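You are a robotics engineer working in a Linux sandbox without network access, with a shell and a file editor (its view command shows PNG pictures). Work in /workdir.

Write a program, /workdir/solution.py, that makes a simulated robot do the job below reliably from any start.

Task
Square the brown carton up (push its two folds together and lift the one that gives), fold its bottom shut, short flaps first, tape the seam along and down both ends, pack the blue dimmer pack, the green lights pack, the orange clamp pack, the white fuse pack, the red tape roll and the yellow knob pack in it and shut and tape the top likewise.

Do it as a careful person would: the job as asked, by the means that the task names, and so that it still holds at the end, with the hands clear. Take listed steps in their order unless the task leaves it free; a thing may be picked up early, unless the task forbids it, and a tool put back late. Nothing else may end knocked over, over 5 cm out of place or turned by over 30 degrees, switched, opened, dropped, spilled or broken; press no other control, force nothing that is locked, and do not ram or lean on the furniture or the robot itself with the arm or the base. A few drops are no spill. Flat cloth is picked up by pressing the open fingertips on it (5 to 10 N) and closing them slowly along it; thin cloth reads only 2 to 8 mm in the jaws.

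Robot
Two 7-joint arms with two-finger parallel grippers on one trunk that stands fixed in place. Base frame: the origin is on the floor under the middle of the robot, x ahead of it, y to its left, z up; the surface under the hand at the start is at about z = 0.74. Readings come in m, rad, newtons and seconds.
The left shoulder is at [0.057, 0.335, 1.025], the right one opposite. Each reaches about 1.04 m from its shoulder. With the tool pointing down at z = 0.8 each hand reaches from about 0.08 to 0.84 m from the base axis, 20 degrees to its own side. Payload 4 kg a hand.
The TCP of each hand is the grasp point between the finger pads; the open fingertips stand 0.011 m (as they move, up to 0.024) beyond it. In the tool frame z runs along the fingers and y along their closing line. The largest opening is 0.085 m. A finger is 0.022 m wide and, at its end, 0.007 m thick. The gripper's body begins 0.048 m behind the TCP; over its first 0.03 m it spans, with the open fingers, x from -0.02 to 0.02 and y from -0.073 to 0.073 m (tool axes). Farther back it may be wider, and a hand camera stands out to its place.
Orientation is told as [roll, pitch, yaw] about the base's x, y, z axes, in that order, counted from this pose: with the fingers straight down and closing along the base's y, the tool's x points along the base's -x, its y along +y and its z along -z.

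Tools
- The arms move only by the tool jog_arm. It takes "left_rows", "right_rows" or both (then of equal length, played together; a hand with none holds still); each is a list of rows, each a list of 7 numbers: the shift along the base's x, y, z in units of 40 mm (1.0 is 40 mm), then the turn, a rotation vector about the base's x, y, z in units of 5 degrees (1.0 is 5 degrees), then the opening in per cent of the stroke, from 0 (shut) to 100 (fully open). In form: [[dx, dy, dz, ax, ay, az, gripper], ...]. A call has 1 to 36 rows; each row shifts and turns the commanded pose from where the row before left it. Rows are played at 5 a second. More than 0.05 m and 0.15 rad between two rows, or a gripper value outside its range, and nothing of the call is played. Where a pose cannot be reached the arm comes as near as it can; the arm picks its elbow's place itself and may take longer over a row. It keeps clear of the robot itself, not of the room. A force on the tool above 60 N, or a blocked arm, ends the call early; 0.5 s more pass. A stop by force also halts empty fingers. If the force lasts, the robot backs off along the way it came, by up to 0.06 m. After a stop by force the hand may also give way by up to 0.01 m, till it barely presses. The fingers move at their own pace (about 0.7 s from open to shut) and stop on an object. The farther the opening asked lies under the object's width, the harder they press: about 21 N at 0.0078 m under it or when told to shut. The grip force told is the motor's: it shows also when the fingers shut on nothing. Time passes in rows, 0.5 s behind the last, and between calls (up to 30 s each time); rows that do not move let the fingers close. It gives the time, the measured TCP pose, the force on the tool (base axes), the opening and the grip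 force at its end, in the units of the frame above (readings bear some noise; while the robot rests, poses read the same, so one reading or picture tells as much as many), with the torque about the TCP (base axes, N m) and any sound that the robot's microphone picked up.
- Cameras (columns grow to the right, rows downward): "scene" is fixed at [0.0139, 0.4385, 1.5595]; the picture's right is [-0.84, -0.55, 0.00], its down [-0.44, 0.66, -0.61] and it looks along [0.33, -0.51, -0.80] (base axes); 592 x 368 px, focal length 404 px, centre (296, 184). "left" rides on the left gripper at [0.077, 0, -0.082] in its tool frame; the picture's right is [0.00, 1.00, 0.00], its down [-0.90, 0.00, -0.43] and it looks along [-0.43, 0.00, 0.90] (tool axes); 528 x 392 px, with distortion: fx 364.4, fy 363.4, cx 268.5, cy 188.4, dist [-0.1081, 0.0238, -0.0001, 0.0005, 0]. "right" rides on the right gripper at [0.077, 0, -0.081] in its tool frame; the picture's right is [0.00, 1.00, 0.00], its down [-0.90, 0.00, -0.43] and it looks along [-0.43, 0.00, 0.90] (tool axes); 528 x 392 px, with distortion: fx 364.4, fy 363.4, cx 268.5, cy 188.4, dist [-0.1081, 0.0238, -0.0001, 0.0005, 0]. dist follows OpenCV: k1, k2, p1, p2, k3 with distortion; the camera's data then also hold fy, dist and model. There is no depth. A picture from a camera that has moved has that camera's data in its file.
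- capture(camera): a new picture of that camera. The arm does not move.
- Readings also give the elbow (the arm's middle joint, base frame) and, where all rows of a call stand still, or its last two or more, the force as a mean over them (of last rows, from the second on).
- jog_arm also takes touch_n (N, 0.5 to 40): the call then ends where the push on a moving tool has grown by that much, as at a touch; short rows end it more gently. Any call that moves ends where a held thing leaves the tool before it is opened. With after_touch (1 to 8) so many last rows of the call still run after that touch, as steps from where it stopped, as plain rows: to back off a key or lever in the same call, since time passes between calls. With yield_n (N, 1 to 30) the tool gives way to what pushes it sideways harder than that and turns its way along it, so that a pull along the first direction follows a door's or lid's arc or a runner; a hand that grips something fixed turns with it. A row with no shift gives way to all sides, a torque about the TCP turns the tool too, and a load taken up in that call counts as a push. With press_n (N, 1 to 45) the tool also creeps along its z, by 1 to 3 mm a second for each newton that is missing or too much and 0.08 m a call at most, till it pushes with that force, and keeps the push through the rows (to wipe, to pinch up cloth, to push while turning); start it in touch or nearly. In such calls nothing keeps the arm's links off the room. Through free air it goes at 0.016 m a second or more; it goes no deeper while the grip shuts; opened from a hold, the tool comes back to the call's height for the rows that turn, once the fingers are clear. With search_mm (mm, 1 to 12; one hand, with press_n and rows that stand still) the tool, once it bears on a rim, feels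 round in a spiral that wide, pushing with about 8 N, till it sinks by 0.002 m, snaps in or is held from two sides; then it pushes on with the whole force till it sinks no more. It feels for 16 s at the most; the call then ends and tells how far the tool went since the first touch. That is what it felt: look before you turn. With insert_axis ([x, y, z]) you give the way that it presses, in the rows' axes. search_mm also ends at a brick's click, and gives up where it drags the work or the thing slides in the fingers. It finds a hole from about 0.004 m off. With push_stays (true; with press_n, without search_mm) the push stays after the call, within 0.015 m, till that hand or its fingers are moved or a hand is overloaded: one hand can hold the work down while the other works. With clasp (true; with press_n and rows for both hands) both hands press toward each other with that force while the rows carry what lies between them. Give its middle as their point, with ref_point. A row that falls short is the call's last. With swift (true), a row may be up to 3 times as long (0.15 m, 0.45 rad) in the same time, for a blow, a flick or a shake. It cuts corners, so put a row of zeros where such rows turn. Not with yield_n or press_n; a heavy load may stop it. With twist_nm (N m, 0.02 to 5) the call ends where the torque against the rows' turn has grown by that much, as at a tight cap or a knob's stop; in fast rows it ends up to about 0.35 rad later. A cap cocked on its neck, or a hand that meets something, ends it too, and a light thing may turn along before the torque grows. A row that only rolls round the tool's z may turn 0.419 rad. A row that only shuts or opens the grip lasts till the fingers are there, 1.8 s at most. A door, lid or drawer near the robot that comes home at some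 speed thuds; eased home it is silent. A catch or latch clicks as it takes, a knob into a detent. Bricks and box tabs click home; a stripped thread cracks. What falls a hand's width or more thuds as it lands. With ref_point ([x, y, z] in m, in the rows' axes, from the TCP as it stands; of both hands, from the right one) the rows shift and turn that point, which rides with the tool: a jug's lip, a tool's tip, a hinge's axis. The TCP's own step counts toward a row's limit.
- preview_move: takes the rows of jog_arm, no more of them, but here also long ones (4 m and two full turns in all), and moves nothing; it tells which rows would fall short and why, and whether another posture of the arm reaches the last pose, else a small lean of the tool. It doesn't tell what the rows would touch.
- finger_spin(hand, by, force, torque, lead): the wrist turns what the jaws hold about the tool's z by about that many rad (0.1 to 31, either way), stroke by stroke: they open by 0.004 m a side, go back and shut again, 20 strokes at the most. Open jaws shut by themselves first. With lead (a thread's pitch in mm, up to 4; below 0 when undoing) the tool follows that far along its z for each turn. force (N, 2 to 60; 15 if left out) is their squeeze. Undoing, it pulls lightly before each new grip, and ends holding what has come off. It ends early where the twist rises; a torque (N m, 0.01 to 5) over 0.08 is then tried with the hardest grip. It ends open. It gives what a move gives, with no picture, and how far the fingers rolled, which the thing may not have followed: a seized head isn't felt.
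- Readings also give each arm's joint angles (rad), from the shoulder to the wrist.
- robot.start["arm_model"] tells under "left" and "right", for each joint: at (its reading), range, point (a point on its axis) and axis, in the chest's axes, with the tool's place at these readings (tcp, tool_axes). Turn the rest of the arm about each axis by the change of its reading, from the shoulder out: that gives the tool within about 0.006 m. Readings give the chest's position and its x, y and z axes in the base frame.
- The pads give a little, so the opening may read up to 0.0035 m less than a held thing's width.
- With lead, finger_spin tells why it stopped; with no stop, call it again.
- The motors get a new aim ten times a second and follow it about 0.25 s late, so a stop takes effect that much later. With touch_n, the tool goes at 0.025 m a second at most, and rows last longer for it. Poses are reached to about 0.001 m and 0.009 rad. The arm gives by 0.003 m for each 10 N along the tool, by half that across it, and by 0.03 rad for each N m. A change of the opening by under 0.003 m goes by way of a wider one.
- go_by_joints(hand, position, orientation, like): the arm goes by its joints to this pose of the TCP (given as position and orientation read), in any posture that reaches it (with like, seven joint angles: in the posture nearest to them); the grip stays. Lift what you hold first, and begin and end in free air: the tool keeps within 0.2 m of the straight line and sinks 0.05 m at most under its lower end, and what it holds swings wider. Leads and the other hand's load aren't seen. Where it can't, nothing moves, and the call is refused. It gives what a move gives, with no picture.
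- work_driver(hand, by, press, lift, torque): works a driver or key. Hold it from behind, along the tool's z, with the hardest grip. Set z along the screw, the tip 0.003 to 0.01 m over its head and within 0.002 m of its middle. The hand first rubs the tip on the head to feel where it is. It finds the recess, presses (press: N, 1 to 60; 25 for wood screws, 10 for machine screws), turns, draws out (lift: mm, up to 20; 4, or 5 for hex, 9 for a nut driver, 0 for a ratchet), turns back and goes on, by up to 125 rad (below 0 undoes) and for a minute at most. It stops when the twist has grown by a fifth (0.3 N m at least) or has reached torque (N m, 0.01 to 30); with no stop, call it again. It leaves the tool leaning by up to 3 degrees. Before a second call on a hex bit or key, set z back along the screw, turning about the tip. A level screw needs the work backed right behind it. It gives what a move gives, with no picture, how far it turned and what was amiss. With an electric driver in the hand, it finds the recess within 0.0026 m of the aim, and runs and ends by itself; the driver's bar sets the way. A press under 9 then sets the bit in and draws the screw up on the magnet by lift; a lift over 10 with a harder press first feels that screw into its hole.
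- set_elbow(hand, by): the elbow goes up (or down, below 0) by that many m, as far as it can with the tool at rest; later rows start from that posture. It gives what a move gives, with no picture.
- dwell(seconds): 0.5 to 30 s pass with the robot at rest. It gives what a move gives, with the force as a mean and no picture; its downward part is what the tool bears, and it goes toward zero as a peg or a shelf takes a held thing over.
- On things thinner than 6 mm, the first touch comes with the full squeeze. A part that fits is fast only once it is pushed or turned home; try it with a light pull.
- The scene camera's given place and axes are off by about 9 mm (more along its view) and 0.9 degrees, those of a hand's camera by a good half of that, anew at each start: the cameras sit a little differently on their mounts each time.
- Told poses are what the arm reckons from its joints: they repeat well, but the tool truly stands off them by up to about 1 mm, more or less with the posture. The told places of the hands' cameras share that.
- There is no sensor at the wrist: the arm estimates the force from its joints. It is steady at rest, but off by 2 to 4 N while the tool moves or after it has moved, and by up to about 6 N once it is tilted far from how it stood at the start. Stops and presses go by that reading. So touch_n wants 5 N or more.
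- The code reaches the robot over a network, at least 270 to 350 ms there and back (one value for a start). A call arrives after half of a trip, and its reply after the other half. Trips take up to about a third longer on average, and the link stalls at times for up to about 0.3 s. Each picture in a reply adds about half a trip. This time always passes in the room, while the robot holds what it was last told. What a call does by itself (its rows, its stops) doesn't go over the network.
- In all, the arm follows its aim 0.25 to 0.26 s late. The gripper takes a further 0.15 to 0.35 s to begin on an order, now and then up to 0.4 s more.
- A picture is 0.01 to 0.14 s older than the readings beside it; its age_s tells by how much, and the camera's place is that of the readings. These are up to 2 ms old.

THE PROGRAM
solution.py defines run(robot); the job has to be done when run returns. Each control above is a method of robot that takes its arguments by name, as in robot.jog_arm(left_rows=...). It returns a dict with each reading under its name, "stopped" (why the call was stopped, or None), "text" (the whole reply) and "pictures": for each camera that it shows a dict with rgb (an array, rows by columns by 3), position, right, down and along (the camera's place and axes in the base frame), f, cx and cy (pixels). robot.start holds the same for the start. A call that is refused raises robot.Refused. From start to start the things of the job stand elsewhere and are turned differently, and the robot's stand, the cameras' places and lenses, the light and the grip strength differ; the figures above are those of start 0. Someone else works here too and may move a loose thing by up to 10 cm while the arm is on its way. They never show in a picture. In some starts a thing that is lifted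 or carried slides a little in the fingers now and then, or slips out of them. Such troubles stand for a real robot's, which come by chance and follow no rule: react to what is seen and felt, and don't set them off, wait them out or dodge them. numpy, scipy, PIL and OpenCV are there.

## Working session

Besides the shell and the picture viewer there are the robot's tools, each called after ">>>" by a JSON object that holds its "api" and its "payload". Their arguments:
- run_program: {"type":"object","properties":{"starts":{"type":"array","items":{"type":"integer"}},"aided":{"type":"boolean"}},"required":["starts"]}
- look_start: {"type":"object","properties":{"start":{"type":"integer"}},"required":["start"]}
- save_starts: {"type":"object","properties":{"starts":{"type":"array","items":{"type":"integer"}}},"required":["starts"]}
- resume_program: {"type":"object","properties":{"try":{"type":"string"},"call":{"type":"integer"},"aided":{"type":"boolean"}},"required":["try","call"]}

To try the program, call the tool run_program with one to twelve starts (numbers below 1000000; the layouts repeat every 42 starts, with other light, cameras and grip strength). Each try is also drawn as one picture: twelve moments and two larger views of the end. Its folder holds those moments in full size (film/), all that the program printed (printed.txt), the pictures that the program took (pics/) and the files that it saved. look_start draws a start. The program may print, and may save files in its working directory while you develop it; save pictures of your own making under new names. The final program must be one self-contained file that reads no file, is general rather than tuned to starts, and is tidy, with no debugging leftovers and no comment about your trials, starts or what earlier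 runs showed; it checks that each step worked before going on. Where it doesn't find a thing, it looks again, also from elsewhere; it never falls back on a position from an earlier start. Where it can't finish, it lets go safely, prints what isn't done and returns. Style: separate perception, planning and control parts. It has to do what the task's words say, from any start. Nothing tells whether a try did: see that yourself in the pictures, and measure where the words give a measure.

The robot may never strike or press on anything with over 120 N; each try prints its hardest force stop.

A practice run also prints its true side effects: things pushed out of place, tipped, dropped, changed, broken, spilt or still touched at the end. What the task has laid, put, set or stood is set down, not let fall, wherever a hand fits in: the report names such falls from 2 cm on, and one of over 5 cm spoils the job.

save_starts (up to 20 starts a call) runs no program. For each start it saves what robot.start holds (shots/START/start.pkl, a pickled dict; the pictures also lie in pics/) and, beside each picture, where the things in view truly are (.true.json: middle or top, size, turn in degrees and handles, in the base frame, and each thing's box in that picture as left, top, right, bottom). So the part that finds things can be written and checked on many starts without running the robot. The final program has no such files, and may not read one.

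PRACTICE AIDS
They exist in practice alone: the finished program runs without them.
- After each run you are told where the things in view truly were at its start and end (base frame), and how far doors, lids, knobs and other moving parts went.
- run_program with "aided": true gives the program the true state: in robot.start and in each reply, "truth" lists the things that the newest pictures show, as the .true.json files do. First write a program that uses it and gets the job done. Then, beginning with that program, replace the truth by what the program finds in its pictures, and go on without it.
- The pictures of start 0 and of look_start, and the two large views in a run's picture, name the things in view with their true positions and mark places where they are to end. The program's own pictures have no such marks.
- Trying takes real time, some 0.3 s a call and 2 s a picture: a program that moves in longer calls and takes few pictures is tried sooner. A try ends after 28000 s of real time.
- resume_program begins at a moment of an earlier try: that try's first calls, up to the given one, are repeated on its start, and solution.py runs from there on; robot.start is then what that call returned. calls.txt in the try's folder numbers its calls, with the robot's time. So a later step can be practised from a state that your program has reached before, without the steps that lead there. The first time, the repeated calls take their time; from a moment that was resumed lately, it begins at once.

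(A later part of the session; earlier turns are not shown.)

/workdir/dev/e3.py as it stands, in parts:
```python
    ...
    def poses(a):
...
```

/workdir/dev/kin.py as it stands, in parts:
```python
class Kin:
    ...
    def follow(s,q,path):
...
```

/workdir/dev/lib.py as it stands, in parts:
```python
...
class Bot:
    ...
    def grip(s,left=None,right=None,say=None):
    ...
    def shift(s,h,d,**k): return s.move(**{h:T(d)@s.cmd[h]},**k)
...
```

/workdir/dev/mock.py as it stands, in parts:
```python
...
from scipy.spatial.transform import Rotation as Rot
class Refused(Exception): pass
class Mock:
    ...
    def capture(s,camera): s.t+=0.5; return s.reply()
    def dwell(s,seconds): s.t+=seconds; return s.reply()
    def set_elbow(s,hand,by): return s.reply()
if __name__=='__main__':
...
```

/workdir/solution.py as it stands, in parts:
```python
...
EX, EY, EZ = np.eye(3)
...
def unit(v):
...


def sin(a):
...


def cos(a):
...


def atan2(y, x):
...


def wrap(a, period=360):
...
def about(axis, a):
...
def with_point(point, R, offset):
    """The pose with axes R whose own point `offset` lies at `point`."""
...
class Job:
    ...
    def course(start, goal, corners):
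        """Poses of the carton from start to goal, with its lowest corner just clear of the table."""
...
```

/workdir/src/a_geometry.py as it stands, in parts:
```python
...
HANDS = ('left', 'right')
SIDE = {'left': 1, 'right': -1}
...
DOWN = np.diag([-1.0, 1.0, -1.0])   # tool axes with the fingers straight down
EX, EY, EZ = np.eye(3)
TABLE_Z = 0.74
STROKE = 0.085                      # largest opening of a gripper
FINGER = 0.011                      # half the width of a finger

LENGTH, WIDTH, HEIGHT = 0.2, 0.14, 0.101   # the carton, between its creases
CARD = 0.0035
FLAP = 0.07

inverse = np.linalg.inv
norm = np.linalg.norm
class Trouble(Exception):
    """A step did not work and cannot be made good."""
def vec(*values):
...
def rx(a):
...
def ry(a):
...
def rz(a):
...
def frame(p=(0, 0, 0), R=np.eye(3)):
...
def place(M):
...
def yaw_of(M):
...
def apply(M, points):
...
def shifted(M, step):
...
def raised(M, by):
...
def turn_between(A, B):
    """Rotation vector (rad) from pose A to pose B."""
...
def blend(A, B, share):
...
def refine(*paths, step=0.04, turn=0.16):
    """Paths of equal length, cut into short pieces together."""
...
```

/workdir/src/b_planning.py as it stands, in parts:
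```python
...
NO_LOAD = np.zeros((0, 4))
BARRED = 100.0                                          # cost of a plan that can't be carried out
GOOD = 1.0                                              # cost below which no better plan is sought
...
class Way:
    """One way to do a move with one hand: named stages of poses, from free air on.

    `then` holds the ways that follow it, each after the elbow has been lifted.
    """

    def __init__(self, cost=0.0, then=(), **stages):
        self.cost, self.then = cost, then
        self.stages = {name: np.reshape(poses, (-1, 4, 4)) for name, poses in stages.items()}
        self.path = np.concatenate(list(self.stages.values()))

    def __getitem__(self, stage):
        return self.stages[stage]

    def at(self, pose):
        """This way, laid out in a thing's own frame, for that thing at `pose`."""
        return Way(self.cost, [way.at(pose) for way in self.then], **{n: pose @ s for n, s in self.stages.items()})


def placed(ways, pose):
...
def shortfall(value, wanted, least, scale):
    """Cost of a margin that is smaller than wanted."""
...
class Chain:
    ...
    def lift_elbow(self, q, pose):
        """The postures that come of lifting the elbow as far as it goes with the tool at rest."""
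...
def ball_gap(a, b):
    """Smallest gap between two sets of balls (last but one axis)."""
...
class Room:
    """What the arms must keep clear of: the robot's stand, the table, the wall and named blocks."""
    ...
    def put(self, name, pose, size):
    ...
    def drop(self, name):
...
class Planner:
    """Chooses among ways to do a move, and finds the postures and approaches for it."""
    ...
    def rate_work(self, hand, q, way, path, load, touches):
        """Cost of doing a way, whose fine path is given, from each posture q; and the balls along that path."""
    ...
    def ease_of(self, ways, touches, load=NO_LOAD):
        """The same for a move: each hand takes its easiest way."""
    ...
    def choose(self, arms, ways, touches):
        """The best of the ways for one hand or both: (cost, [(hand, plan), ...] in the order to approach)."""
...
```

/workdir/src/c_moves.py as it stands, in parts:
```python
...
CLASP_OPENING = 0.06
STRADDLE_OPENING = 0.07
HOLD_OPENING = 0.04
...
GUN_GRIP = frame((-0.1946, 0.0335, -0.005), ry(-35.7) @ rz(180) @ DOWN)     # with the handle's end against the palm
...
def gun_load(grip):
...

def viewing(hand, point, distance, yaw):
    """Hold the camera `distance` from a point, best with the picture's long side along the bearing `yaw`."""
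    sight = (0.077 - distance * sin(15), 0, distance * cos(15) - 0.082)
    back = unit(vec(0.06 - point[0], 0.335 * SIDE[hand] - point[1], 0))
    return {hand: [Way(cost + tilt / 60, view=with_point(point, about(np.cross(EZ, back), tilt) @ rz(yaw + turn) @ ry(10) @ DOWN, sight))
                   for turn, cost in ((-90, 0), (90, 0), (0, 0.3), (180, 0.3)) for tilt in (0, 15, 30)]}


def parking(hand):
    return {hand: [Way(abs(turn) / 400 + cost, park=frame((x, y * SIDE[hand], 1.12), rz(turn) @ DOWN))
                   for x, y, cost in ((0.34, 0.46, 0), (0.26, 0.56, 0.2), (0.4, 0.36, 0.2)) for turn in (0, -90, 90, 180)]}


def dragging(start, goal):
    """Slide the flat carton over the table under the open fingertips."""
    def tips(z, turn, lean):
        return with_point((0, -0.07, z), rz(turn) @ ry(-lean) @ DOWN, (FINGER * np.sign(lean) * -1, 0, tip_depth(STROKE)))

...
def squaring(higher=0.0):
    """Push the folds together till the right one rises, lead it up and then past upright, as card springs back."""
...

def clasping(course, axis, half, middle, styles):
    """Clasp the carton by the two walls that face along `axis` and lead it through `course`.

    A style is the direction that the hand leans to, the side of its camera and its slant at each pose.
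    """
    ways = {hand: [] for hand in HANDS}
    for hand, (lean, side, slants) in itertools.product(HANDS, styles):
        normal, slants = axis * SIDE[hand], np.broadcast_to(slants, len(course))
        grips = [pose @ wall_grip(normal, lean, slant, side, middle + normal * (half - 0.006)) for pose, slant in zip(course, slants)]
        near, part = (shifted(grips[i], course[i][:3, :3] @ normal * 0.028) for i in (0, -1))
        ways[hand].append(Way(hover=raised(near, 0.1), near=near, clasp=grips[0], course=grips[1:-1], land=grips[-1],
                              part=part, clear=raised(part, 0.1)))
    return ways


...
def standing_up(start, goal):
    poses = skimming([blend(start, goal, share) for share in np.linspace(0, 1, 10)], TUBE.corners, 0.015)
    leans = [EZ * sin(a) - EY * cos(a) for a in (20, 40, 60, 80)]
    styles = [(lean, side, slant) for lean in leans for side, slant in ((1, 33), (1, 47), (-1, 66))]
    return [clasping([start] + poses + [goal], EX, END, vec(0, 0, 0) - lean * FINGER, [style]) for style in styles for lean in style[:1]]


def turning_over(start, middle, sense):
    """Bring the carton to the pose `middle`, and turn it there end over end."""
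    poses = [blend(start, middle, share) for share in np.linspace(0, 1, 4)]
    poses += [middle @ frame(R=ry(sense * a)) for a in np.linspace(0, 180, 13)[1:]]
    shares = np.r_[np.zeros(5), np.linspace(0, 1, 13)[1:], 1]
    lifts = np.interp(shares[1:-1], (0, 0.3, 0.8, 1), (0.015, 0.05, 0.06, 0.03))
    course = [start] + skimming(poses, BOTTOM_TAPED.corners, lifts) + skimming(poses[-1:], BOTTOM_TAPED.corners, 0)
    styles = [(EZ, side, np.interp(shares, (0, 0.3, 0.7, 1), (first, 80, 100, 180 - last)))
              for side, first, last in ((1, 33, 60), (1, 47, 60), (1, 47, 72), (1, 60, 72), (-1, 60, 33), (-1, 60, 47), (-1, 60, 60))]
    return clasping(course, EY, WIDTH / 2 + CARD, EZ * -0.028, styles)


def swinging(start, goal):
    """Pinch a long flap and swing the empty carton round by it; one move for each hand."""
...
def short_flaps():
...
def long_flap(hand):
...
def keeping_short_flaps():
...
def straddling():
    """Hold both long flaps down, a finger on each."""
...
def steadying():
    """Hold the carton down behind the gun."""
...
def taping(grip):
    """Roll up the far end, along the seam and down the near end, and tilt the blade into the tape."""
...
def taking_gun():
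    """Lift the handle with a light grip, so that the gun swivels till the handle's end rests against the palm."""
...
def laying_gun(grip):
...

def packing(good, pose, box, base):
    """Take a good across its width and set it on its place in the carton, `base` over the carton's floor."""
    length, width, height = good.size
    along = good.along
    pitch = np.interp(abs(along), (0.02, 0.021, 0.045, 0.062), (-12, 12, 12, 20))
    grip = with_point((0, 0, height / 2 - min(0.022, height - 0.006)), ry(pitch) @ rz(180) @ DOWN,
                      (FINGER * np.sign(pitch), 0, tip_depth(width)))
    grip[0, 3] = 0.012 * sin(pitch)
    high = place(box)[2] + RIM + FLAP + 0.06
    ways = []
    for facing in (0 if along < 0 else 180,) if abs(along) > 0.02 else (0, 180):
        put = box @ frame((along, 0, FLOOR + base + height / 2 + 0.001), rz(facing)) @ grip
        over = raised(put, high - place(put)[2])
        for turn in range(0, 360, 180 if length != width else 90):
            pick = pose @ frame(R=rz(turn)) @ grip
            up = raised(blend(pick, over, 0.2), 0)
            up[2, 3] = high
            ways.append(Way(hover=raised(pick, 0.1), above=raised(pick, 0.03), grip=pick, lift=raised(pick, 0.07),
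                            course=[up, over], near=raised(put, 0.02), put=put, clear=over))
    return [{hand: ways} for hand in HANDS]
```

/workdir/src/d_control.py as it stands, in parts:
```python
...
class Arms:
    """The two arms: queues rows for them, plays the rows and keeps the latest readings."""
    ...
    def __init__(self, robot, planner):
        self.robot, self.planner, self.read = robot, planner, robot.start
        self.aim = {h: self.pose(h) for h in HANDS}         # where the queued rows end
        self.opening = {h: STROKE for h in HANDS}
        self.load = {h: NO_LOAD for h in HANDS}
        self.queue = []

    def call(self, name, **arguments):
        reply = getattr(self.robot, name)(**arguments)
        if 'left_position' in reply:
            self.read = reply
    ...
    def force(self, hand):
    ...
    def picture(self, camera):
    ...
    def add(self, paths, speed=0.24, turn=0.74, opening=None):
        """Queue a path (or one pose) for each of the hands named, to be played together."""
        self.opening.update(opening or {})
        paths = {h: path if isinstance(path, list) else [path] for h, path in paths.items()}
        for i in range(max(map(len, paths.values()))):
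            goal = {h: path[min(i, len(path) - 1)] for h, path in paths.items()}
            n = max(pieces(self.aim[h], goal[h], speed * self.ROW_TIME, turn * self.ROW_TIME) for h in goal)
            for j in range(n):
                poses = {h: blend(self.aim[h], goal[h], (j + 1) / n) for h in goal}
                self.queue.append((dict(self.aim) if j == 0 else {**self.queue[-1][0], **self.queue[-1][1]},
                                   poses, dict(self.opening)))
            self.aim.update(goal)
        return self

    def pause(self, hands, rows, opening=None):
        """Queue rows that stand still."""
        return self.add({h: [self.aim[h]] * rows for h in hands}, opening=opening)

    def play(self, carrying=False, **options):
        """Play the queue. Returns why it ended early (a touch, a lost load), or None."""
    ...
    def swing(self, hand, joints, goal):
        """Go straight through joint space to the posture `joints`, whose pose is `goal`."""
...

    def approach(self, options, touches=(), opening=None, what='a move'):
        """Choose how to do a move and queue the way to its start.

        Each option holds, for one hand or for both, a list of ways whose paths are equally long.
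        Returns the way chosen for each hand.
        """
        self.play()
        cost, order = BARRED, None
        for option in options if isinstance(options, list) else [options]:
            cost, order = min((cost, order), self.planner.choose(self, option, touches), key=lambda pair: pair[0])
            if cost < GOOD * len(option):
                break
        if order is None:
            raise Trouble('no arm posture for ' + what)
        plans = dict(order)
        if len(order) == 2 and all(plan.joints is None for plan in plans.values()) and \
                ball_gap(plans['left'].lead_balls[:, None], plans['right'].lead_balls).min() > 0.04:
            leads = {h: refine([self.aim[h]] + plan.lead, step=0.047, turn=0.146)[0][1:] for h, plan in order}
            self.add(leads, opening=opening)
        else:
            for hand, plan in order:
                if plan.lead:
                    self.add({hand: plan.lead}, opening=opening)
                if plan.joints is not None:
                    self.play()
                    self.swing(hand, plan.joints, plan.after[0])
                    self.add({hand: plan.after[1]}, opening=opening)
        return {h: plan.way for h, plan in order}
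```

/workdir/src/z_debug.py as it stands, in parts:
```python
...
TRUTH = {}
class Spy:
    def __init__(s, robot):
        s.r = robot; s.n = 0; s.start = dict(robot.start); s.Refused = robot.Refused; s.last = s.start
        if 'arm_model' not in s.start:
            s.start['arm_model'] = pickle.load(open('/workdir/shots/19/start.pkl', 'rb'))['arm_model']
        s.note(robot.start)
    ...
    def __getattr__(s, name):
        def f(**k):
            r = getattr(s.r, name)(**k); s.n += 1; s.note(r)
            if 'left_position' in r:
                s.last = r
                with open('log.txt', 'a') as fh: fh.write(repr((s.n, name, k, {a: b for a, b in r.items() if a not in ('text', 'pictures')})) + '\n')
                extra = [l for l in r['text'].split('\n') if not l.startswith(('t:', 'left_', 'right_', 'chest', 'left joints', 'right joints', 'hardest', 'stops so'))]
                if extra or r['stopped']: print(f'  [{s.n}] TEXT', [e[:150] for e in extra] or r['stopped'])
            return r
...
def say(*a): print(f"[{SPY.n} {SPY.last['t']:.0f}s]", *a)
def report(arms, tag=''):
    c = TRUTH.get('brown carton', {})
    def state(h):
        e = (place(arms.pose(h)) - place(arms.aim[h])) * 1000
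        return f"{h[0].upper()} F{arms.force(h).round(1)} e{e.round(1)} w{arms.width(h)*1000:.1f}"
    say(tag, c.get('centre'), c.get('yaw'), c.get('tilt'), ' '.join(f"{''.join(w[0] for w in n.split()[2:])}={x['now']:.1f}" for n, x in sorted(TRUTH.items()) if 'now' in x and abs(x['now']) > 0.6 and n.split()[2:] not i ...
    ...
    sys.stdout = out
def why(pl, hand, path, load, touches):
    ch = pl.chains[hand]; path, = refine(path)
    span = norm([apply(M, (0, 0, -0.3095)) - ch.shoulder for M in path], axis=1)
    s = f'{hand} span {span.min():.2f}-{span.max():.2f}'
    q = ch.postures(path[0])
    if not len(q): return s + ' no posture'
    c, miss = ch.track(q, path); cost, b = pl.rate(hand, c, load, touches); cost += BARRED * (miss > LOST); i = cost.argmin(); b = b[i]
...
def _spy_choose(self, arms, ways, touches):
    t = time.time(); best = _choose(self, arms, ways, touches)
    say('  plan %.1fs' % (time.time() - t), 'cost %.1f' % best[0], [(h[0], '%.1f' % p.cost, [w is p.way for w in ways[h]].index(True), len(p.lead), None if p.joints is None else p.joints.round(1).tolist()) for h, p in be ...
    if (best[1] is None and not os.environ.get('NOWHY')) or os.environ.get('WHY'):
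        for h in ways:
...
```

```bash
cd /workdir; python3 - <<'E'
s=open('src/c_moves.py').read()
s=s.replace("""    return [clasping([start] + poses + [goal], EX, END, vec(0, 0, 0) - lean * FINGER, [style]) for style in styles for lean in style[:1]]
""","""    return clasping([start] + poses + [goal], EX, END, vec(0, 0, 0), styles)
""")
s=s.replace("""def packing(good, pose, box, base):
    \"\"\"Take a good across its width and set it on its place in the carton, `base` over the carton's floor.\"\"\"""","""def packing(good, pose, box):
    \"\"\"Take a good across its width and set it on its place in the carton; one move for each hand.\"\"\"""").replace("FLOOR + base +","FLOOR + good.base +")
s=s.replace("up = raised(blend(pick, over, 0.2), 0)","up = blend(pick, over, 0.15)")
s=s.replace("(FINGER * np.sign(lean) * -1, 0","(-FINGER * np.sign(lean), 0")
open('src/c_moves.py','w').write(s)
s=open('src/a_geometry.py').read()
s=s.replace("""LENGTH, WIDTH, HEIGHT = 0.2, 0.14, 0.101   # the carton, between its creases
CARD = 0.0035
FLAP = 0.07

""","")
s+='''

# ---------------------------------------------------------------- the things

LENGTH, WIDTH, HEIGHT = 0.2, 0.14, 0.101    # the carton, between its creases
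CARD = 0.0035
FLAP = 0.07
RIM = HEIGHT / 2                            # these four count from the carton's middle
TOP = RIM + CARD / 2
END = LENGTH / 2 + CARD
FLOOR = 0.0055 - RIM
ROLLER = 0.012                              # radius of the tape gun's roller
GUN_HALF = 0.029                            # half the gun's thickness
BOARD = 0.011                               # thickness of the board under the goods


class Thing:
    """A thing, or one state of it, and the block that it fills in its own frame."""

    def __init__(self, name, low, high):
        self.name, self.low, self.high = name, vec(*low), vec(*high)
        self.middle, self.size = (self.low + self.high) / 2, self.high - self.low
        self.corners = np.array(list(itertools.product(*zip(low, high))))


class Carton(Thing):
    """The squared carton, whose flaps stand out so far below and above."""

    def __init__(self, below, above):
        super().__init__('carton', (-END, -WIDTH / 2 - CARD, -RIM - below), (END, WIDTH / 2 + CARD, RIM + above))


class Good(Thing):
    """A good, and its place in the carton: how far along the seam, and how high over the floor."""

    def __init__(self, name, size, along, base):
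        super().__init__(name, -vec(*size) / 2, vec(*size) / 2)
        self.along, self.base = along, base


FLAT = Thing('carton', (-RIM - FLAP, -LENGTH / 2 - WIDTH, 0), (RIM + FLAP, LENGTH / 2, 0.013))
LYING, TUBE = Carton(FLAP, FLAP), Carton(FLAP, FLAP)
BOTTOM_FOLDED, BOTTOM_TAPED = Carton(FLAP, 0.045), Carton(FLAP, CARD)
OPEN, TOP_FOLDED, TOP_TAPED = Carton(0.002, FLAP), Carton(0.002, 0.045), Carton(0.002, CARD)
GUN = Thing('tape gun', (-0.295, -0.012, -GUN_HALF), (0.012, 0.113, GUN_HALF))
GOODS_BOARD = Thing('goods board', (-0.145, -0.1, 0), (0.145, 0.1, BOARD))
GOODS = (Good('blue dimmer pack', (0.072, 0.05, 0.04), -0.044, 0),
         Good('green lights pack', (0.076, 0.052, 0.04), 0.046, 0),
         Good('orange clamp pack', (0.06, 0.042, 0.03), -0.06, 0.04),
         Good('white fuse pack', (0.054, 0.036, 0.022), 0.003, 0.04),
         Good('red tape roll', (0.054, 0.054, 0.019), 0.003, 0.062),
         Good('yellow knob pack', (0.046, 0.046, 0.028), 0.061, 0.04))
'''
open('src/a_geometry.py','w').write(s)

s=open('src/d_control.py').read()
s=s.replace("""        self.queue = []

    def call(self, name, **arguments):
        reply = getattr(self.robot, name)(**arguments)
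""","""        self.queue, self.heard = [], []

    def call(self, name, **arguments):
        reply = getattr(self.robot, name)(**arguments)
        for sounds in re.findall(r'heard: (.*)', reply['text']):
            self.heard += sounds.split(', ')
""")
s=s.replace("""        paths = {h: path if isinstance(path, list) else [path] for h, path in paths.items()}
""","""        paths = {h: np.reshape(path, (-1, 4, 4)) for h, path in paths.items()}
""")
s=s.replace("""    def pause(self, hands""","""    def follow(self, ways, stage, speed=0.24, turn=0.74, opening=None):
        \"\"\"Queue one stage of each hand's way; with `opening`, all these hands take it.\"\"\"
        return self.add({h: way[stage] for h, way in ways.items()}, speed, turn,
                        None if opening is None else dict.fromkeys(ways, opening))

    def pause(self, hands""")
s=s.replace("""        return self.add({h: [self.aim[h]] * rows for h in hands}, opening=opening)""","""        return self.add({h: [self.aim[h]] * rows for h in hands}, opening=None if opening is None else dict.fromkeys(hands, opening))""")
a=s.index("    def approach(")
s=s[:a]+'''    def lift_elbow(self, hand):
        self.play()
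        self.call('set_elbow', hand=hand, by=0.3)

    def approach(self, moves, touches=(), opening=None):
        """Choose among moves, and among their ways, and go to the start. Returns each hand's way, or None."""
        self.play()
        cost, order = BARRED, None
        for move in moves if isinstance(moves, list) else [moves]:
            cost, order = min((cost, order), self.planner.choose(self, move, touches), key=lambda pair: pair[0])
            if cost < GOOD * len(move):
                break
        if order is None:
            return None
        plans = dict(order)
        if opening is not None:
            self.opening.update({h: opening[h] if isinstance(opening, dict) else opening for h in plans})
        if len(order) == 2 and all(plan.joints is None for plan in plans.values()) and \\
                ball_gap(plans['left'].lead_balls[:, None], plans['right'].lead_balls).min() > 0.04:
            self.add({h: refine([self.aim[h]] + plan.lead, step=0.047, turn=0.146)[0][1:] for h, plan in order})
        else:
            for hand, plan in order:
                if plan.lead:
                    self.add({hand: plan.lead})
                if plan.joints is not None:
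                    self.play()
                    self.swing(hand, plan.joints, plan.after[0])
                    self.add({hand: plan.after[1]})
        self.play()
        self.aim.update({h: self.pose(h) for h in plans})
        return {h: plan.way for h, plan in order}
'''
open('src/d_control.py','w').write(s)
E
cat > src/f_steps.py <<'E'


# ---------------------------------------------------------------- the steps

TRIES = 3


def stand(x, y, yaw, thing):
    """The pose of a thing that stands on the table."""
    return frame((x, y, TABLE_Z - thing.low[2]), rz(yaw))


def offset(A, B, reach=0.12):
    """How far a thing's points, up to `reach` from its middle, lie apart at two poses."""
    return norm(place(A) - place(B)) + reach * norm(turn_between(A, B))


class Job:
    """The steps of the job, and what is known of where the things are."""

    def __init__(self, robot):
        self.room = Room()
        self.planner = Planner(robot.start, self.room)
        self.arms = Arms(robot, self.planner)
        self.eyes = Eyes(robot.start)
        self.poses = {}
        self.carton = FLAT
        self.grip = None            # the hand's pose in the gun's frame, while it holds the gun

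    @property
    def box(self):
        return self.poses['carton']

    # -------- looking and reaching

    def note(self, thing, pose):
        self.poses[thing.name] = pose
        self.room.put(thing.name, pose @ frame(thing.middle), thing.size)
        if thing.name == 'carton':
            self.carton = thing

    def park(self, *hands):
        for hand in hands:
            self.arms.approach(parking(hand), opening=STROKE)

    def approach(self, moves, touches=(), opening=None, busy=()):
        """Go to the start of a move; if there is no way, get the free hands out of the way first."""
        ways = self.arms.approach(moves, touches, opening)
        if ways is None:
            self.park(*(hand for hand in HANDS if hand not in busy and not len(self.arms.load[hand])))
            ways = self.arms.approach(moves, touches, opening)
        if ways is None:
            raise Trouble('the arms find no way to do it')
        return ways

    def view(self, hand):
        return self.eyes.view(hand, self.arms.picture(hand))

    def look(self, hands, point, distance, yaw):
        hand, = self.approach([viewing(hand, point, distance, yaw) for hand in hands], opening=STROKE)
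        return self.view(hand)

    def find(self, thing, hands=HANDS):
        """Look where the thing should be, then from farther off; note where it is."""
        near = self.poses[thing.name]
        for attempt in range(TRIES + 1):
            top = apply(near, thing.corners).max(0)[2]
            point = vec(*apply(near, thing.middle)[:2], top)
            distance = 0.16 + 0.7 * thing.size.max() + 0.04 * attempt
            view = self.look(hands, point, distance, yaw_of(near) + 90 * (thing is FLAT) + 50 * attempt)
            pose = self.eyes.find(thing, [view], near)
            if pose is not None:
                self.note(thing, pose)
                if norm(place(pose) - place(near)) < 0.05:
                    return pose
                near = pose
        raise Trouble(f'the {thing.name} is not to be seen as it should be')

    def reach_for(self, thing, moves, touches, opening, hands=HANDS):
        """Go to the start of the move that `moves` lays out for the thing's pose, and see that it is still there."""
        for attempt in range(TRIES):
            ways = self.approach(moves(self.poses[thing.name]), touches, opening)
            before = self.poses[thing.name]
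            if attempt == TRIES - 1 or self.eyes.is_at(thing, [self.view(hand) for hand in ways], before):
                break
            if offset(self.find(thing, hands), before) < 0.005:
                return self.approach(moves(self.poses[thing.name]), touches, opening)
        return ways

    def survey(self):
        """Look over the table from both hands and note what stands on it."""
        ahead = 0.0
        for attempt in range(TRIES):
            spots = {'left': (0.33 + ahead, 0.06, 1.13), 'right': (0.33 + ahead, -0.37, 1.13)}
            self.approach({h: [Way(view=frame(spots[h], ry(-40 * ahead) @ DOWN))] for h in HANDS}, opening=STROKE)
            bench = self.eyes.bench([self.view(h) for h in HANDS] + [self.view('scene')])
            if bench and bench.front_x < 0.27 + ahead:
                break
            ahead = bench.front_x - 0.2 if bench else ahead + 0.1
        else:
            raise Trouble('the things on the table are not all to be seen')
        self.room.front_x, self.room.wall_y = bench.front_x, bench.wall_y
        self.room.put('leaflet', bench.leaflet @ frame((0.137, 0, 0.1), ry(36)), (0.12, 0.46, 0.36))
        self.room.put('clutter', frame((bench.front_x + 0.45, bench.wall_y + 1.2, TABLE_Z)), (0.34, 0.44, 0.18))
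        for thing, pose in bench.things:
            self.note(thing, pose)

    # -------- choosing where to work

    def clearance(self, thing, pose):
        """Cost of the thing standing so near to other things, or to the table's edge."""
        points = apply(pose, thing.low + thing.size * np.array(list(itertools.product(np.linspace(0, 1, 5), repeat=3))))
        gap = self.room.gap(np.column_stack([points, np.zeros(len(points))]), ('table', 'carton')).min()
        return shortfall(gap, 0.04, 0.008, 0.03) + shortfall(points[:, 0].min() - self.room.front_x, 0.025, -0.01, 0.03)

    def easiest(self, thing, spots, costs, count=1):
        """The best spots for the carton: `costs` yields, part by part, the cost of the work at a spot."""
        best = []
        for pose in spots:
            total, bound = self.clearance(thing, pose), best[-1][0] if len(best) == count else BARRED
            for cost in costs(pose) if total < bound else ():
                total += cost
                if total >= bound:
                    break
            if total < bound:
                best = sorted(best + [(total, pose)], key=lambda pair: pair[0])[:count]
        if not best:
            raise Trouble('there is no room on the table that the arms reach')
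        return [pose for _, pose in best]

    def spots(self, thing, yaws):
        xs = self.room.front_x + np.arange(0.1, 0.3, 0.025)
        ys = self.room.wall_y + np.arange(0.38, 0.72, 0.03)
        return [stand(x, y, yaw, thing) for x in xs for y in ys for yaw in yaws]

    def station(self, thing):
        """Where the carton is best shut and taped."""
        tape, load = taping(GUN_GRIP), gun_load(GUN_GRIP)
        moves = [short_flaps(), straddling(), keeping_short_flaps(), steadying(), long_flap('left'), long_flap('right')]

        def costs(pose):
            yield 2 * self.planner.ease_of(placed(tape, pose), ('carton', 'tape gun'), load)
            for move in moves:
                yield self.planner.ease_of(placed(move, pose), ('carton',))

        def tape_cost(pose):
            way, = placed(tape, pose)['right']
            postures = self.planner.chains['right'].postures(way.path[0])
            return self.planner.rate_work('right', postures, way, refine(way.path)[0], load, ('carton', 'tape gun'))[0].min()

        return min(self.easiest(thing, self.spots(thing, range(10, 61, 10)), costs, 6), key=lambda pose: sum(costs(pose)) + tape_cost(pose))

    # -------- the carton

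    def lay_ready(self):
        """Slide the flat carton to where there is room to square it."""
        move = squaring()
        for _ in range(TRIES):
            flat = self.find(FLAT)
            spots = [flat] + [stand(self.room.front_x + x, self.room.wall_y + y, 0, FLAT)
                              for x in np.arange(0.12, 0.22, 0.015) for y in np.arange(0.55, 0.68, 0.015)]

            def costs(pose):
                yield self.clearance(LYING, self.lying(pose)) + (0 if pose is flat else 0.6) + abs(yaw_of(pose)) / 12
                yield self.planner.ease_of(placed(move, pose), ('carton', 'table'))

            goal, = self.easiest(FLAT, spots, costs)
            if offset(goal, flat) < 0.012:
                return
            ways = self.reach_for(FLAT, lambda pose: dragging(pose, goal), ('carton', 'table'), STROKE)
            self.arms.follow(ways, 'above').follow(ways, 'press', 0.04).play()
            report(self.arms, 'pressed')
            self.arms.follow(ways, 'drag', 0.08, 0.3).pause(ways, 1).follow(ways, 'clear', 0.15).play()
            self.note(FLAT, goal)
        raise Trouble('the flat carton does not slide into place')

    @staticmethod
    def lying(flat):
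        """The pose of the squared carton that comes of a flat one."""
        return flat @ frame((0, -0.11, WIDTH / 2 + CARD), rz(90) @ rx(-90))

    def square_up(self):
        arms = self.arms
        for higher in (0, 0.0015, -0.0015, 0.003):
            self.lay_ready()
            ways = self.reach_for(FLAT, lambda pose: placed(squaring(higher), pose), ('carton', 'table'),
                                  {'left': CLASP_OPENING, 'right': STROKE})
            arms.follow(ways, 'above').follow(ways, 'down', 0.06).play()
            report(arms, 'down')
            idle = {h: arms.force(h) for h in HANDS}
            arms.follow(ways, 'push', 0.03).play()
            report(arms, 'push')
            arms.follow(ways, 'open', 0.03).play()
            report(arms, 'open')
            push = (arms.force('left') - idle['left'] - arms.force('right') + idle['right']) @ self.box[:3, 1] / 2
            say('push', push)
            if 3 < push < 28:
                break
            arms.move({h: shifted(arms.aim[h], self.box[:3, 1] * 0.04 * SIDE[h]) for h in HANDS}, 0.06)
            arms.follow(ways, 'hover').play()
        else:
            raise Trouble('its fold does not rise')
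        arms.follow(ways, 'rise', 0.07).follow(ways, 'level', 0.05, 0.5).follow(ways, 'leave')
        arms.follow(ways, 'over', 0.07).pause(HANDS, 10).follow(ways, 'back', 0.1).play()
        self.note(LYING, self.lying(self.box))
        self.find(LYING)

    def carry(self, moves, thing):
        """Do a two-handed carry, after which the carton should be `thing`."""
        arms = self.arms
        ways = self.reach_for(self.carton, moves, ('carton',), CLASP_OPENING)
        arms.follow(ways, 'near').follow(ways, 'clasp', 0.05).play()
        report(arms, 'clasped')
        arms.follow(ways, 'course', 0.12, 0.5).follow(ways, 'land', 0.04).play()
        report(arms, 'landed')
        arms.follow(ways, 'part', 0.05).follow(ways, 'clear').play()
        self.note(thing, ways['left'].goal)
        self.find(thing)

    def stand_up(self):
        station = self.station(TUBE)

        def costs(pose):
            yield 3 * norm(place(pose) - place(station)) + 3 * norm(place(pose) - place(self.box))
            yield self.planner.ease_of(standing_up(self.box, pose, few=True), ('carton',))

        goals = self.easiest(TUBE, self.spots(TUBE, (85,)), costs, 3)
        self.carry(lambda pose: [standing_up(pose, goal) for goal in goals], TUBE)
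        self.swing_to(station)

    def swing_to(self, goal):
        arms = self.arms
        for _ in range(TRIES):
            ways = self.reach_for(self.carton, lambda pose: swinging(pose, goal), ('carton',), 0.045)
            arms.follow(ways, 'pinch', 0.1).play()
            arms.pause(ways, 1, 0).play()
            report(arms, 'pinched')
            if not arms.follow(ways, 'lift', 0.05).follow(ways, 'course', 0.1, 0.5).follow(ways, 'land', 0.05).play(carrying=True):
                self.note(self.carton, goal)
            arms.pause(ways, 4, 0.04).move({h: arms.aim[h] @ frame((0, 0, -0.07)) for h in ways})
            if offset(self.find(self.carton), goal) < 0.03:
                return
        raise Trouble('the carton does not come to where it can be shut')

    def fold(self, thing):
        """Fold the short flaps in, hold them down, and fold the long ones over them."""
        arms = self.arms
        ways = self.reach_for(self.carton, lambda pose: placed(short_flaps(), pose), ('carton',), 0)
        arms.follow(ways, 'beside').follow(ways, 'fold', 0.07).pause(HANDS, 20).play()
        report(arms, 'short')
        arms.follow(ways, 'back', 0.12).play()
        self.park('right')
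        keep = self.approach(placed(keeping_short_flaps(), self.box), ('carton',), STROKE)
        self.view('left')
        arms.follow(keep, 'press', 0.08).play()
        report(arms, 'kept')
        right = self.approach(placed(long_flap('right'), self.box), ('carton',), 0, busy=keep)
        arms.follow(right, 'beside').follow(right, 'fold', 0.07).follow(keep, 'hover', 0.15).play()
        left = self.approach(placed(long_flap('left'), self.box), ('carton',), 0, busy=right)
        arms.follow(left, 'beside').follow(left, 'fold', 0.07).pause(left, 10).play()
        report(arms, 'long')
        arms.follow({**left, **right}, 'back', 0.12).play()
        self.note(thing, self.box)
        self.park('right')
        self.find(thing, ('left',))

    def turn_over(self):
        def costs(pose):
            yield 3 * norm(place(pose) - place(self.box)) + self.clearance(Carton(0.085, 0.085), pose @ frame(R=ry(90)))
            yield min(self.planner.ease_of(turning_over(self.box, pose, sense, few=True), ('carton',)) for sense in (1,))

        middles = self.easiest(BOTTOM_TAPED, self.spots(BOTTOM_TAPED, (-5, 10)), costs, 3)
        self.carry(lambda pose: [turning_over(pose, middle, 1) for middle in middles], OPEN)
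        self.swing_to(self.station(OPEN))

    # -------- the tape

    def take_gun(self):
        arms = self.arms
        self.find(GUN, ('right',))
        ways = self.reach_for(GUN, lambda pose: placed(taking_gun(), pose), ('tape gun', 'table'), 0.055, ('right',))
        arms.follow(ways, 'above').follow(ways, 'grip', 0.05).play()
        arms.pause(ways, 1, 0.0185).play()
        report(arms, 'gripped'); say(arms.read['right_grasp_force'])
        arms.follow(ways, 'swivel', 0.05).play(carrying=True)
        report(arms, 'swivelled')
        arms.pause(ways, 1, 0).play()
        arms.follow(ways, 'lift', 0.1).play(carrying=True)
        report(arms, 'lifted'); say(arms.read['right_grasp_force'])
        self.grip = self.eyes.grip(self.view('right'), arms.pose('right'))
        arms.load['right'] = gun_load(self.grip)
        self.room.drop(GUN.name)

    def lay_gun(self):
        arms = self.arms
        ways = self.approach(placed(laying_gun(self.grip), self.poses[GUN.name]), ('table',))
        self.eyes.grip(self.view('right'), arms.pose('right'))
        arms.follow(ways, 'above', 0.12).follow(ways, 'lower', 0.04).play()
        arms.pause(ways, 4, 0.055).follow(ways, 'clear').play()
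        arms.load['right'], self.grip = NO_LOAD, None
        self.note(GUN, self.poses[GUN.name])
        self.view('right')

    def press_on(self, goal, inward, lag):
        """Move the gun to `goal`, and on till the hand lags so far behind its aim. Returns the extra shift."""
        extra = 0.0
        for _ in range(TRIES):
            self.arms.move({'right': shifted(goal, inward * extra)}, 0.03)
            roller = inverse(self.grip)
            missing = lag - (place(self.arms.aim['right'] @ roller) - place(self.arms.pose('right') @ roller)) @ inward
            say('lag', lag - missing, extra)
            if abs(missing) < 0.0015:
                break
            extra = np.clip(extra + missing, -0.006, 0.012)
        return frame(inward * extra)

    def tape(self, thing):
        arms = self.arms
        self.take_gun()
        box = self.find(self.carton, ('left',))
        along = box[:3, 0]
        move = placed(taping(self.grip), box)
        length = len(move['right'][0].path)
        holds = [Way(way.cost, hover=way['hover'], press=[way['press'][0]] * (length - 1)) for way in placed(straddling(), box)['left']]
        ways = self.approach({'left': holds, **move}, ('carton',), {'left': STRADDLE_OPENING, 'right': 0})
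        hold, gun = ways['left'], ways['right']
        middle, near = gun.then
        self.eyes.grip(self.view('right'), arms.pose('right'))
        arms.move({'left': hold['press'][0]}, 0.06)
        report(arms, 'straddled')
        arms.move({'right': gun['beside']}, 0.08)
        arms.heard.clear()
        extra = self.press_on(gun['press'][0], -along, 0.0095)
        report(arms, 'far')
        arms.add({'right': extra @ gun['leg']}, 0.04).add({'right': extra @ gun['corner']}, 0.03).move({'right': gun['along']}, 0.05)
        report(arms, 'half')
        arms.add({'left': [raised(arms.aim['left'], 0.035), shifted(raised(arms.aim['left'], 0.06), box[:3, 1] * 0.18)]}, 0.15)
        arms.lift_elbow('right')
        arms.move({'right': middle['along']}, 0.05, 0.3)
        report(arms, 'along')
        arms.lift_elbow('right')
        hold = self.approach(placed(steadying(), box), ('carton',), HOLD_OPENING)
        arms.follow(hold, 'press', 0.05).play()
        report(arms, 'steadied')
        self.eyes.grip(self.view('right'), arms.pose('right'))
        arms.move({'right': near['corner']}, 0.03)
        extra = self.press_on(near['press'][0], along, 0.006)
        report(arms, 'near')
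        arms.move({'right': extra @ near['leg']}, 0.03)
        report(arms, 'leg')
        arms.move({'right': extra @ near['cut']}, 0.03, 0.2)
        report(arms, 'cut')
        say(arms.heard)
        arms.add({'right': near['leave']}, 0.06).follow(hold, 'hover', 0.1).play()
        say(arms.heard)
        self.note(thing, box)
        self.park('left')
        self.lay_gun()
        self.find(thing)
        self.check_tape()

    def check_tape(self):
        for end in (1, -1):
            point, out = apply(self.box, (end * END, 0, RIM - 0.02)), self.box[:3, 0] * end
            ways = self.arms.approach([viewing_from(h, point, 0.24, out) for h in HANDS], opening=STROKE)
            for hand in ways or ():
                self.eyes.tape(self.view(hand), self.box)

    # -------- the goods

    def pack(self, good):
        arms = self.arms
        width = good.size[1]
        touches = ('carton', 'goods board', *(g.name for g in GOODS))
        ways = self.reach_for(good, lambda pose: packing(good, pose, self.box), touches, width + 0.024)
        hand, = ways
        arms.follow(ways, 'above').follow(ways, 'grip', 0.06).play()
        arms.pause(ways, 1, 0).play()
        report(arms, 'gripped ' + good.name)
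        arms.follow(ways, 'lift', 0.15).follow(ways, 'course').play(carrying=True)
        self.eyes.held(good, self.view(hand))
        arms.follow(ways, 'near', 0.12).follow(ways, 'put', 0.04).play(carrying=True)
        report(arms, 'put')
        arms.pause(ways, 1, width + 0.01).play()
        arms.follow(ways, 'clear', 0.15).play()
        self.room.drop(good.name)
        self.eyes.packed(good, self.view(hand), self.box)

    def steps(self):
        yield 'find the things', self.survey
        yield 'square the carton up', self.square_up
        yield 'stand it bottom up', self.stand_up
        yield 'fold its bottom shut', lambda: self.fold(BOTTOM_FOLDED)
        yield 'tape its bottom', lambda: self.tape(BOTTOM_TAPED)
        yield 'turn it over', self.turn_over
        for good in GOODS:
            yield 'pack the ' + good.name, lambda good=good: self.pack(good)
        yield 'fold its top shut', lambda: self.fold(TOP_FOLDED)
        yield 'tape its top', lambda: self.tape(TOP_TAPED)
        yield 'take the hands away', lambda: self.park(*HANDS)
E
```

```text
(no output)
```

```bash
cd /workdir; python3 - <<'E'
s=open('src/b_planning.py').read()
s=s.replace("""    `then` holds the ways that follow it, each after the elbow has been lifted.
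""","""    `then` holds the ways that follow it, each after the elbow has been lifted; `goal` is where it leaves its thing.
""").replace("def __init__(self, cost=0.0, then=(), **stages):\n        self.cost, self.then = cost, then","def __init__(self, cost=0.0, then=(), goal=None, **stages):\n        self.cost, self.then, self.goal = cost, then, goal")
open('src/b_planning.py','w').write(s)
s=open('src/c_moves.py').read()
a=s.index("def viewing("); b=s.index("def parking")
s=s[:a]+'''def viewing(hand, point, distance, yaw, side=None):
    """Hold the camera `distance` from a point: above it, or off to `side`; best with its rows along the bearing `yaw`."""
    sight = (0.077 - distance * sin(15), 0, distance * cos(15) - 0.082)
    tilts = (0, 15, 30) if side is None else (50, 35)
    side = unit(vec(0.06 - point[0], 0.335 * SIDE[hand] - point[1], 0)) if side is None else side
    return {hand: [Way(cost + abs(tilt - tilts[0]) / 60,
                       view=with_point(point, about(np.cross(EZ, side), tilt) @ rz(yaw + turn) @ ry(10) @ DOWN, sight))
                   for turn, cost in ((-90, 0), (90, 0), (0, 0.3), (180, 0.3)) for tilt in tilts]}


'''+s[b:]
s=s.replace("ways[hand].append(Way(hover=raised(near, 0.1), near=near, clasp=grips[0], course=grips[1:-1], land=grips[-1],\n                              part=part, clear=raised(part, 0.1)))",
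"ways[hand].append(Way(goal=goal, hover=raised(near, 0.1), near=near, clasp=grips[0], course=grips[1:-1],\n                              land=grips[-1], part=part, clear=raised(part, 0.1)))")
s=s.replace("def clasping(course, axis,","def clasping(course, goal, axis,").replace("clasping([start] + poses + [goal], EX","clasping([start] + poses + [goal], goal, EX").replace("clasping(course, EY,","clasping(course, course[-1] @ frame(R=ry(180)), EY,")
open('src/c_moves.py','w').write(s)
s=open('src/f_steps.py').read()
s=s.replace(", few=True","").replace("[viewing_from(h, point, 0.24, out) for h in HANDS]","[viewing(h, point, 0.24, yaw_of(self.box) + 90, out) for h in HANDS]")
s=s.replace("yield min(self.planner.ease_of(turning_over(self.box, pose, sense), ('carton',)) for sense in (1,))","yield self.planner.ease_of(turning_over(self.box, pose, 1), ('carton',))")
open('src/f_steps.py','w').write(s)
E
cat > dev/stub.py <<'E'


# ---- truth-based stand-in for the perception
Bench = namedtuple('Bench', 'front_x wall_y leaflet things')
def true_pose(thing, near, T=None):
    T = T or TRUTH
    if thing.name == 'carton':
        c = T['brown carton']; F = vec(*c['centre'])
        if thing is FLAT: return frame((*F[:2], TABLE_Z), rz(c['yaw'] + 90)) if c['tilt'] < 10 else None
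        t = max([t for n, t in T.items() if n in ('brown carton left wall', 'brown carton right wall', 'brown carton back wall')], key=lambda t: t['at'])
        lw = 180 - t['now'] if 'back' in t['name'] else t['now']
        if thing is LYING: return frame((*F[:2], TABLE_Z), rz(c['yaw'] + 90)) @ frame((0, -0.07 * cos(lw), WIDTH / 2 + CARD), rz(90) @ rx(-90)) if c['tilt'] < 10 and lw > 60 else None
        if abs(c['tilt'] - 90) > 10 or abs(F[2] - TABLE_Z + thing.low[2]) > 0.012: return None
        R = rz(yaw_of(near) + wrap(c['yaw'] - yaw_of(near), 180))
        n = rz(c['yaw'])[:, 1] * (-1 if thing.low[2] < -0.1 else 1)
        P = F + n * (0.00175 + 0.07 * sin(lw)) + rz(c['yaw'])[:, 0] * 0.07 * cos(lw)
        return frame((*P[:2], TABLE_Z - thing.low[2]), R)
    if thing is GUN:
        g = T['blue tape gun']; return frame(g['centre'], rz(g['yaw'])) @ frame((0.1415, -0.0505, 0))
    t = T[thing.name]
    if thing is GOODS_BOARD: return frame((*t['centre'][:2], TABLE_Z), rz(t['yaw'] + 90))
    return frame(t['centre'], rz(t['yaw']))
def truth_name(thing): return {'carton': 'brown carton', 'tape gun': 'blue tape gun'}.get(thing.name, thing.name)
def state_name(thing): return [k for k, v in globals().items() if v is thing and k.isupper()][0] if thing not in GOODS else thing.name
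class Eyes:
    def __init__(s, start): pass
    def view(s, camera, picture): return (SPY.n, camera)
    def log(s, kind, views, **k):
        if not SPY.mock:
            with open('looks.pkl', 'ab') as f: pickle.dump(dict(kind=kind, views=views, n=SPY.n, truth=dict(TRUTH), read={a: b for a, b in SPY.last.items() if a not in ('pictures', 'truth')}, **k), f)
    def fresh(s, name, views):
        if not SPY.mock and TRUTH.get(name, {}).get('at', -1) < views[0][0]: SPY.capture(camera='scene')
        return SPY.mock or TRUTH.get(name, {}).get('at', -1) >= views[0][0]
    def bench(s, views):
        s.log('bench', views); T = TRUTH
        if any(n not in T for n in ('carton leaflet', 'blue tape gun', 'brown carton', 'goods board', *(g.name for g in GOODS))): return None
        L = T['carton leaflet']; dx, dy = (round(v / 0.05) * 0.05 for v in (L['centre'][0] - 0.66, L['centre'][1] + 0.195))
        say('bench', dx, dy)
        return Bench(0.2 + dx, -0.725 + dy, frame((*L['centre'][:2], TABLE_Z), rz(L['yaw'] + 90)) @ frame((-0.097, 0, 0)), [(t, true_pose(t, None)) for t in (FLAT, GUN, GOODS_BOARD, *GOODS)])
    def find(s, thing, views, near, kind='find'):
        if SPY.mock: return near
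        ok = s.fresh(truth_name(thing), views); s.log(kind, views, thing=state_name(thing), near=near, fresh=ok)
        pose = true_pose(thing, near) if ok else None
        if pose is None: say(kind, state_name(thing), 'NOT SEEN' if not ok else TRUTH[truth_name(thing)])
        elif kind == 'find' or offset(pose, near) > 0.003: say(kind, state_name(thing), place(pose).round(3), '%.0f' % yaw_of(pose), 'off', ((place(pose) - place(near)) * 1000).round(0), '%.0f' % wrap(yaw_of(pose) - yaw_of(near)), flaps() if thing.name == 'carton' else '')
        return pose
    def is_at(s, thing, views, near):
        pose = s.find(thing, views, near, 'is_at')
        return pose is None or offset(pose, near) < 0.006
    def grip(s, view, hand):
        if SPY.mock: return GUN_GRIP
        s.fresh('blue tape gun', [view]); s.log('grip', [view])
        G = hand @ inverse(GUN_GRIP); g = TRUTH['blue tape gun']
        c = apply(inverse(G), g['centre']); h = apply(inverse(G), g['handles'][0])
        a = atan2(h[2] - c[2], c[0] - h[0]); m = (c + h) / 2
        out = inverse(frame([m[0], 0, m[2]], ry(a)) @ frame([0.1885, 0, 0])) @ GUN_GRIP
        say('in hand', place(out).round(4), 'tau %.1f' % np.degrees(np.arcsin(out[0, 2])), 'y', c[1].round(4), h[1].round(4))
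        return out
    def tape(s, view, box): s.log('tape', [view], near=box)
    def held(s, good, view): s.log('held', [view], thing=good.name)
    def packed(s, good, view, box):
        if SPY.mock: return
        s.log('packed', [view], thing=good.name, near=box); t = TRUTH[good.name]
        say('packed', good.name, (apply(inverse(box), t['centre']) * 1000).round(0), '%.0f' % wrap(t['yaw'] - yaw_of(box), 180), t['tilt'])
E
python3 - <<'E'
s=open('/workdir/src/z_debug.py').read()
a=s.index("def report("); b=s.index("def why(")
s=s[:a]+'''def flaps(): return ' '.join(f"{''.join(w[0] for w in n.split()[2:])}={x['now']:.0f}" for n, x in sorted(TRUTH.items()) if n.startswith('brown') and 'now' in x and abs(x['now']) > 2.5 and n.split()[2:] not in (['back', 'wall'], ['right', 'wall']))
def report(arms, tag=''):
    if SPY.mock: return
    def state(h):
        e = (place(arms.pose(h)) - place(arms.aim[h])) * 1000
        return f"{h[0].upper()} F{arms.force(h).round(0)} e{e.round(0)} w{arms.width(h)*1000:.1f}"
    say(tag, state('left'), state('right'))
def save(i, job):
    if SPY.mock: return
    arms = job.arms; arms.play()
    pickle.dump(dict(n=SPY.n, step=i, aim=arms.aim, opening=arms.opening, load=arms.load, room=job.room.__dict__, truth=TRUTH, poses=job.poses, carton=state_name(job.carton), grip=job.grip,
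                     eyes=job.eyes.__dict__), open(f'ck_{i}.pkl', 'wb'))
def load(job):
    d = pickle.load(open(open('/workdir/resume.txt').read().strip(), 'rb')); arms = job.arms
    SPY.n = d['n']; arms.aim, arms.opening, arms.load = d['aim'], d['opening'], d['load']
    job.room.__dict__.update(d['room']); job.poses = d['poses']; job.carton = globals()[d['carton']]; job.grip = d['grip']; job.eyes.__dict__.update(d['eyes'])
    for k, v in d['truth'].items(): TRUTH.setdefault(k, v)
    return d['step']
def main(robot):
    job = Job(robot); first = load(job) if robot.start['t'] > 1 else 0
    last = int(open('/workdir/last.txt').read()) if os.path.exists('/workdir/last.txt') else 99
    for i, (name, step) in list(enumerate(job.steps()))[first:last + 1]:
        save(i, job); say('STEP', i, name, 'call', SPY.n); step()
    say('DONE')
def run(robot):
    global SPY
    out = sys.stdout
    if type(robot).__name__ != 'Mock': sys.stdout = open('out.txt', 'w', buffering=1)
    SPY = Spy(robot)
    try: main(SPY)
    except Exception: say('FAILED', traceback.format_exc()[-700:] if not isinstance(sys.exc_info()[1], Trouble) else (sys.exc_info()[1], [f.name for f in traceback.extract_tb(sys.exc_info()[2])][2:]))
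    sys.stdout = out
'''+s[b:]
s=s.replace("s.r = robot; s.n = 0;","s.r = robot; s.n = 0; s.mock = type(robot).__name__ == 'Mock';")
s=s.replace("""                with open('log.txt', 'a') as fh: fh.write(repr((s.n, name, k, {a: b for a, b in r.items() if a not in ('text', 'pictures')})) + '\\n')""","""                if not s.mock:
                    with open('log.txt', 'a') as fh: fh.write(repr((s.n, name, k, {a: b for a, b in r.items() if a not in ('text', 'pictures', 'truth')})) + '\\n')""")
s=s.replace("'hardest', 'stops so'))]","'hardest', 'stops so', 'heard: rip', 'right hand out of reach, approached as far as the arm can: row 1'))]")
s=s.replace("""    say('  plan %.1fs' % (time.time() - t), 'cost""","""    caller = [f.name for f in traceback.extract_stack() if f.name not in ('approach', '_spy_choose', 'reach_for', '<lambda>')][-2:]
    if best[0] > float(os.environ.get('SHOW', 2.5)) * len(ways): say('  plan', *caller, '%.1fs' % (time.time() - t), 'cost""")
s=s.replace("if (best[1] is None and not os.environ.get('NOWHY')) or os.environ.get('WHY'):","if best[1] is None and os.environ.get('WHY'):")
s+='''_easiest = Job.easiest
def _spy_easiest(self, thing, spots, costs, count=1):
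    t = time.time(); best = _easiest(self, thing, spots, costs, count); p = best[0]
    say('  spot', traceback.extract_stack()[-2].name, '%.1fs' % (time.time() - t), place(p)[:2].round(3), '%.0f' % yaw_of(p), '%.1f' % self.clearance(thing, p), np.round(list(costs(p)), 1))
    return best
Job.easiest = _spy_easiest
'''
open('/workdir/src/z_debug.py','w').write(s)
E
cat > mk.sh <<'E'
#!/bin/bash
# ./mk.sh [stub] : builds the development solution
cd /workdir; if [ "$1" = stub ]; then P=dev/stub.py; else P=src/e_perception.py; fi
cat src/[a-d]_*.py $P src/f_steps.py src/z_debug.py > solution.py; python3 -m py_compile solution.py
E
cat > dev/layouts.py <<'E'
"""Start truth of every layout, from whatever runs have shown; the rest nominal."""
import json,glob,pickle,numpy as np
def things(n):
    T={}
    for f in glob.glob(f'/workdir/runs/*_start*/looks.pkl'):
        if int(f.split('start')[1].split('/')[0])%42==n%42:
            d=pickle.load(open(f,'rb'))
            if d['kind']=='bench': T.update(d['truth'])
    for f in glob.glob(f'/workdir/runs/034_start{n}/truth.json'): T.update(json.load(open(f)))
    for f in glob.glob(f'/workdir/shots/{n}/pics/*.true.json'): T.update({t['name']:t for t in json.load(open(f))['things']})
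    if 'carton leaflet' in T: d=np.array(T['carton leaflet']['centre'][:2])-(0.66,-0.195)
    else: d=np.array(T['goods board']['centre'][:2])-(0.39,0.14) if n not in (3,33) else {3:(0.1,-0.15),33:(0.05,-0.1)}[n]
    d=np.round(np.array(d)/0.05)*0.05
    for name,c,yaw in (('carton leaflet',(0.66,-0.195,0.873),-90),('goods board',(0.39,0.14,0.745),-90),('brown carton',(0.37,-0.125,0.742),-90),('blue tape gun',(0.41,-0.525,0.769),0),('white fuse pack',(0.39,0.086,0.762),-90),('red tape roll',(0.292,0.192,0.76),0),('yellow knob pack',(0.292,0.086,0.765),0)):
        T.setdefault(name,dict(name=name,centre=[c[0]+d[0],c[1]+d[1],c[2]],yaw=yaw,tilt=0))
    return list(T.values())
E
sed -i "s|s.start\['truth'\]=.*|s.start['truth']=things(n)|; s|^class Refused|sys.path.insert(0,'/workdir/dev'); from layouts import things\nclass Refused|; s|def set_elbow(s,hand,by): return s.reply()|def set_elbow(s,hand,by):\n        s.q[hand]=s.k[hand].lift_elbow(s.q[hand][None],s.cmd[hand])[0]; s.t+=3; return s.reply()|" dev/mock.py
cat > dry.sh <<'E'
#!/bin/bash
cd /workdir/tmp/w; OMP_NUM_THREADS=1 OPENBLAS_NUM_THREADS=1 python3 -u ../../dev/mock.py "$@" | cut -c1-${W:-200} | grep -v "\] lag\|\] push\|\] 0$\|\] \[\]"
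E
./mk.sh stub; time ./dry.sh 19
```

```text
===== 19
[0 0s] STEP 0 find the things call 0
[7 11s] bench 0.0 0.0
[7 11s] STEP 1 square the carton up call 7
[9 17s]   spot lay_ready 0.0s [ 0.37  -0.125] 0 0.0 [0. 0.]
[22 42s]   spot lay_ready 0.0s [ 0.37  -0.125] 0 0.0 [0. 0.]
[32 60s]   spot lay_ready 0.0s [ 0.37  -0.125] 0 0.0 [0. 0.]
[42 78s]   spot lay_ready 0.0s [ 0.37  -0.125] 0 0.0 [0. 0.]
[50 92s] FAILED (Trouble('its fold does not rise'), ['square_up'])
real	0m2.865s
user	0m2.589s
sys	0m0.118s
```

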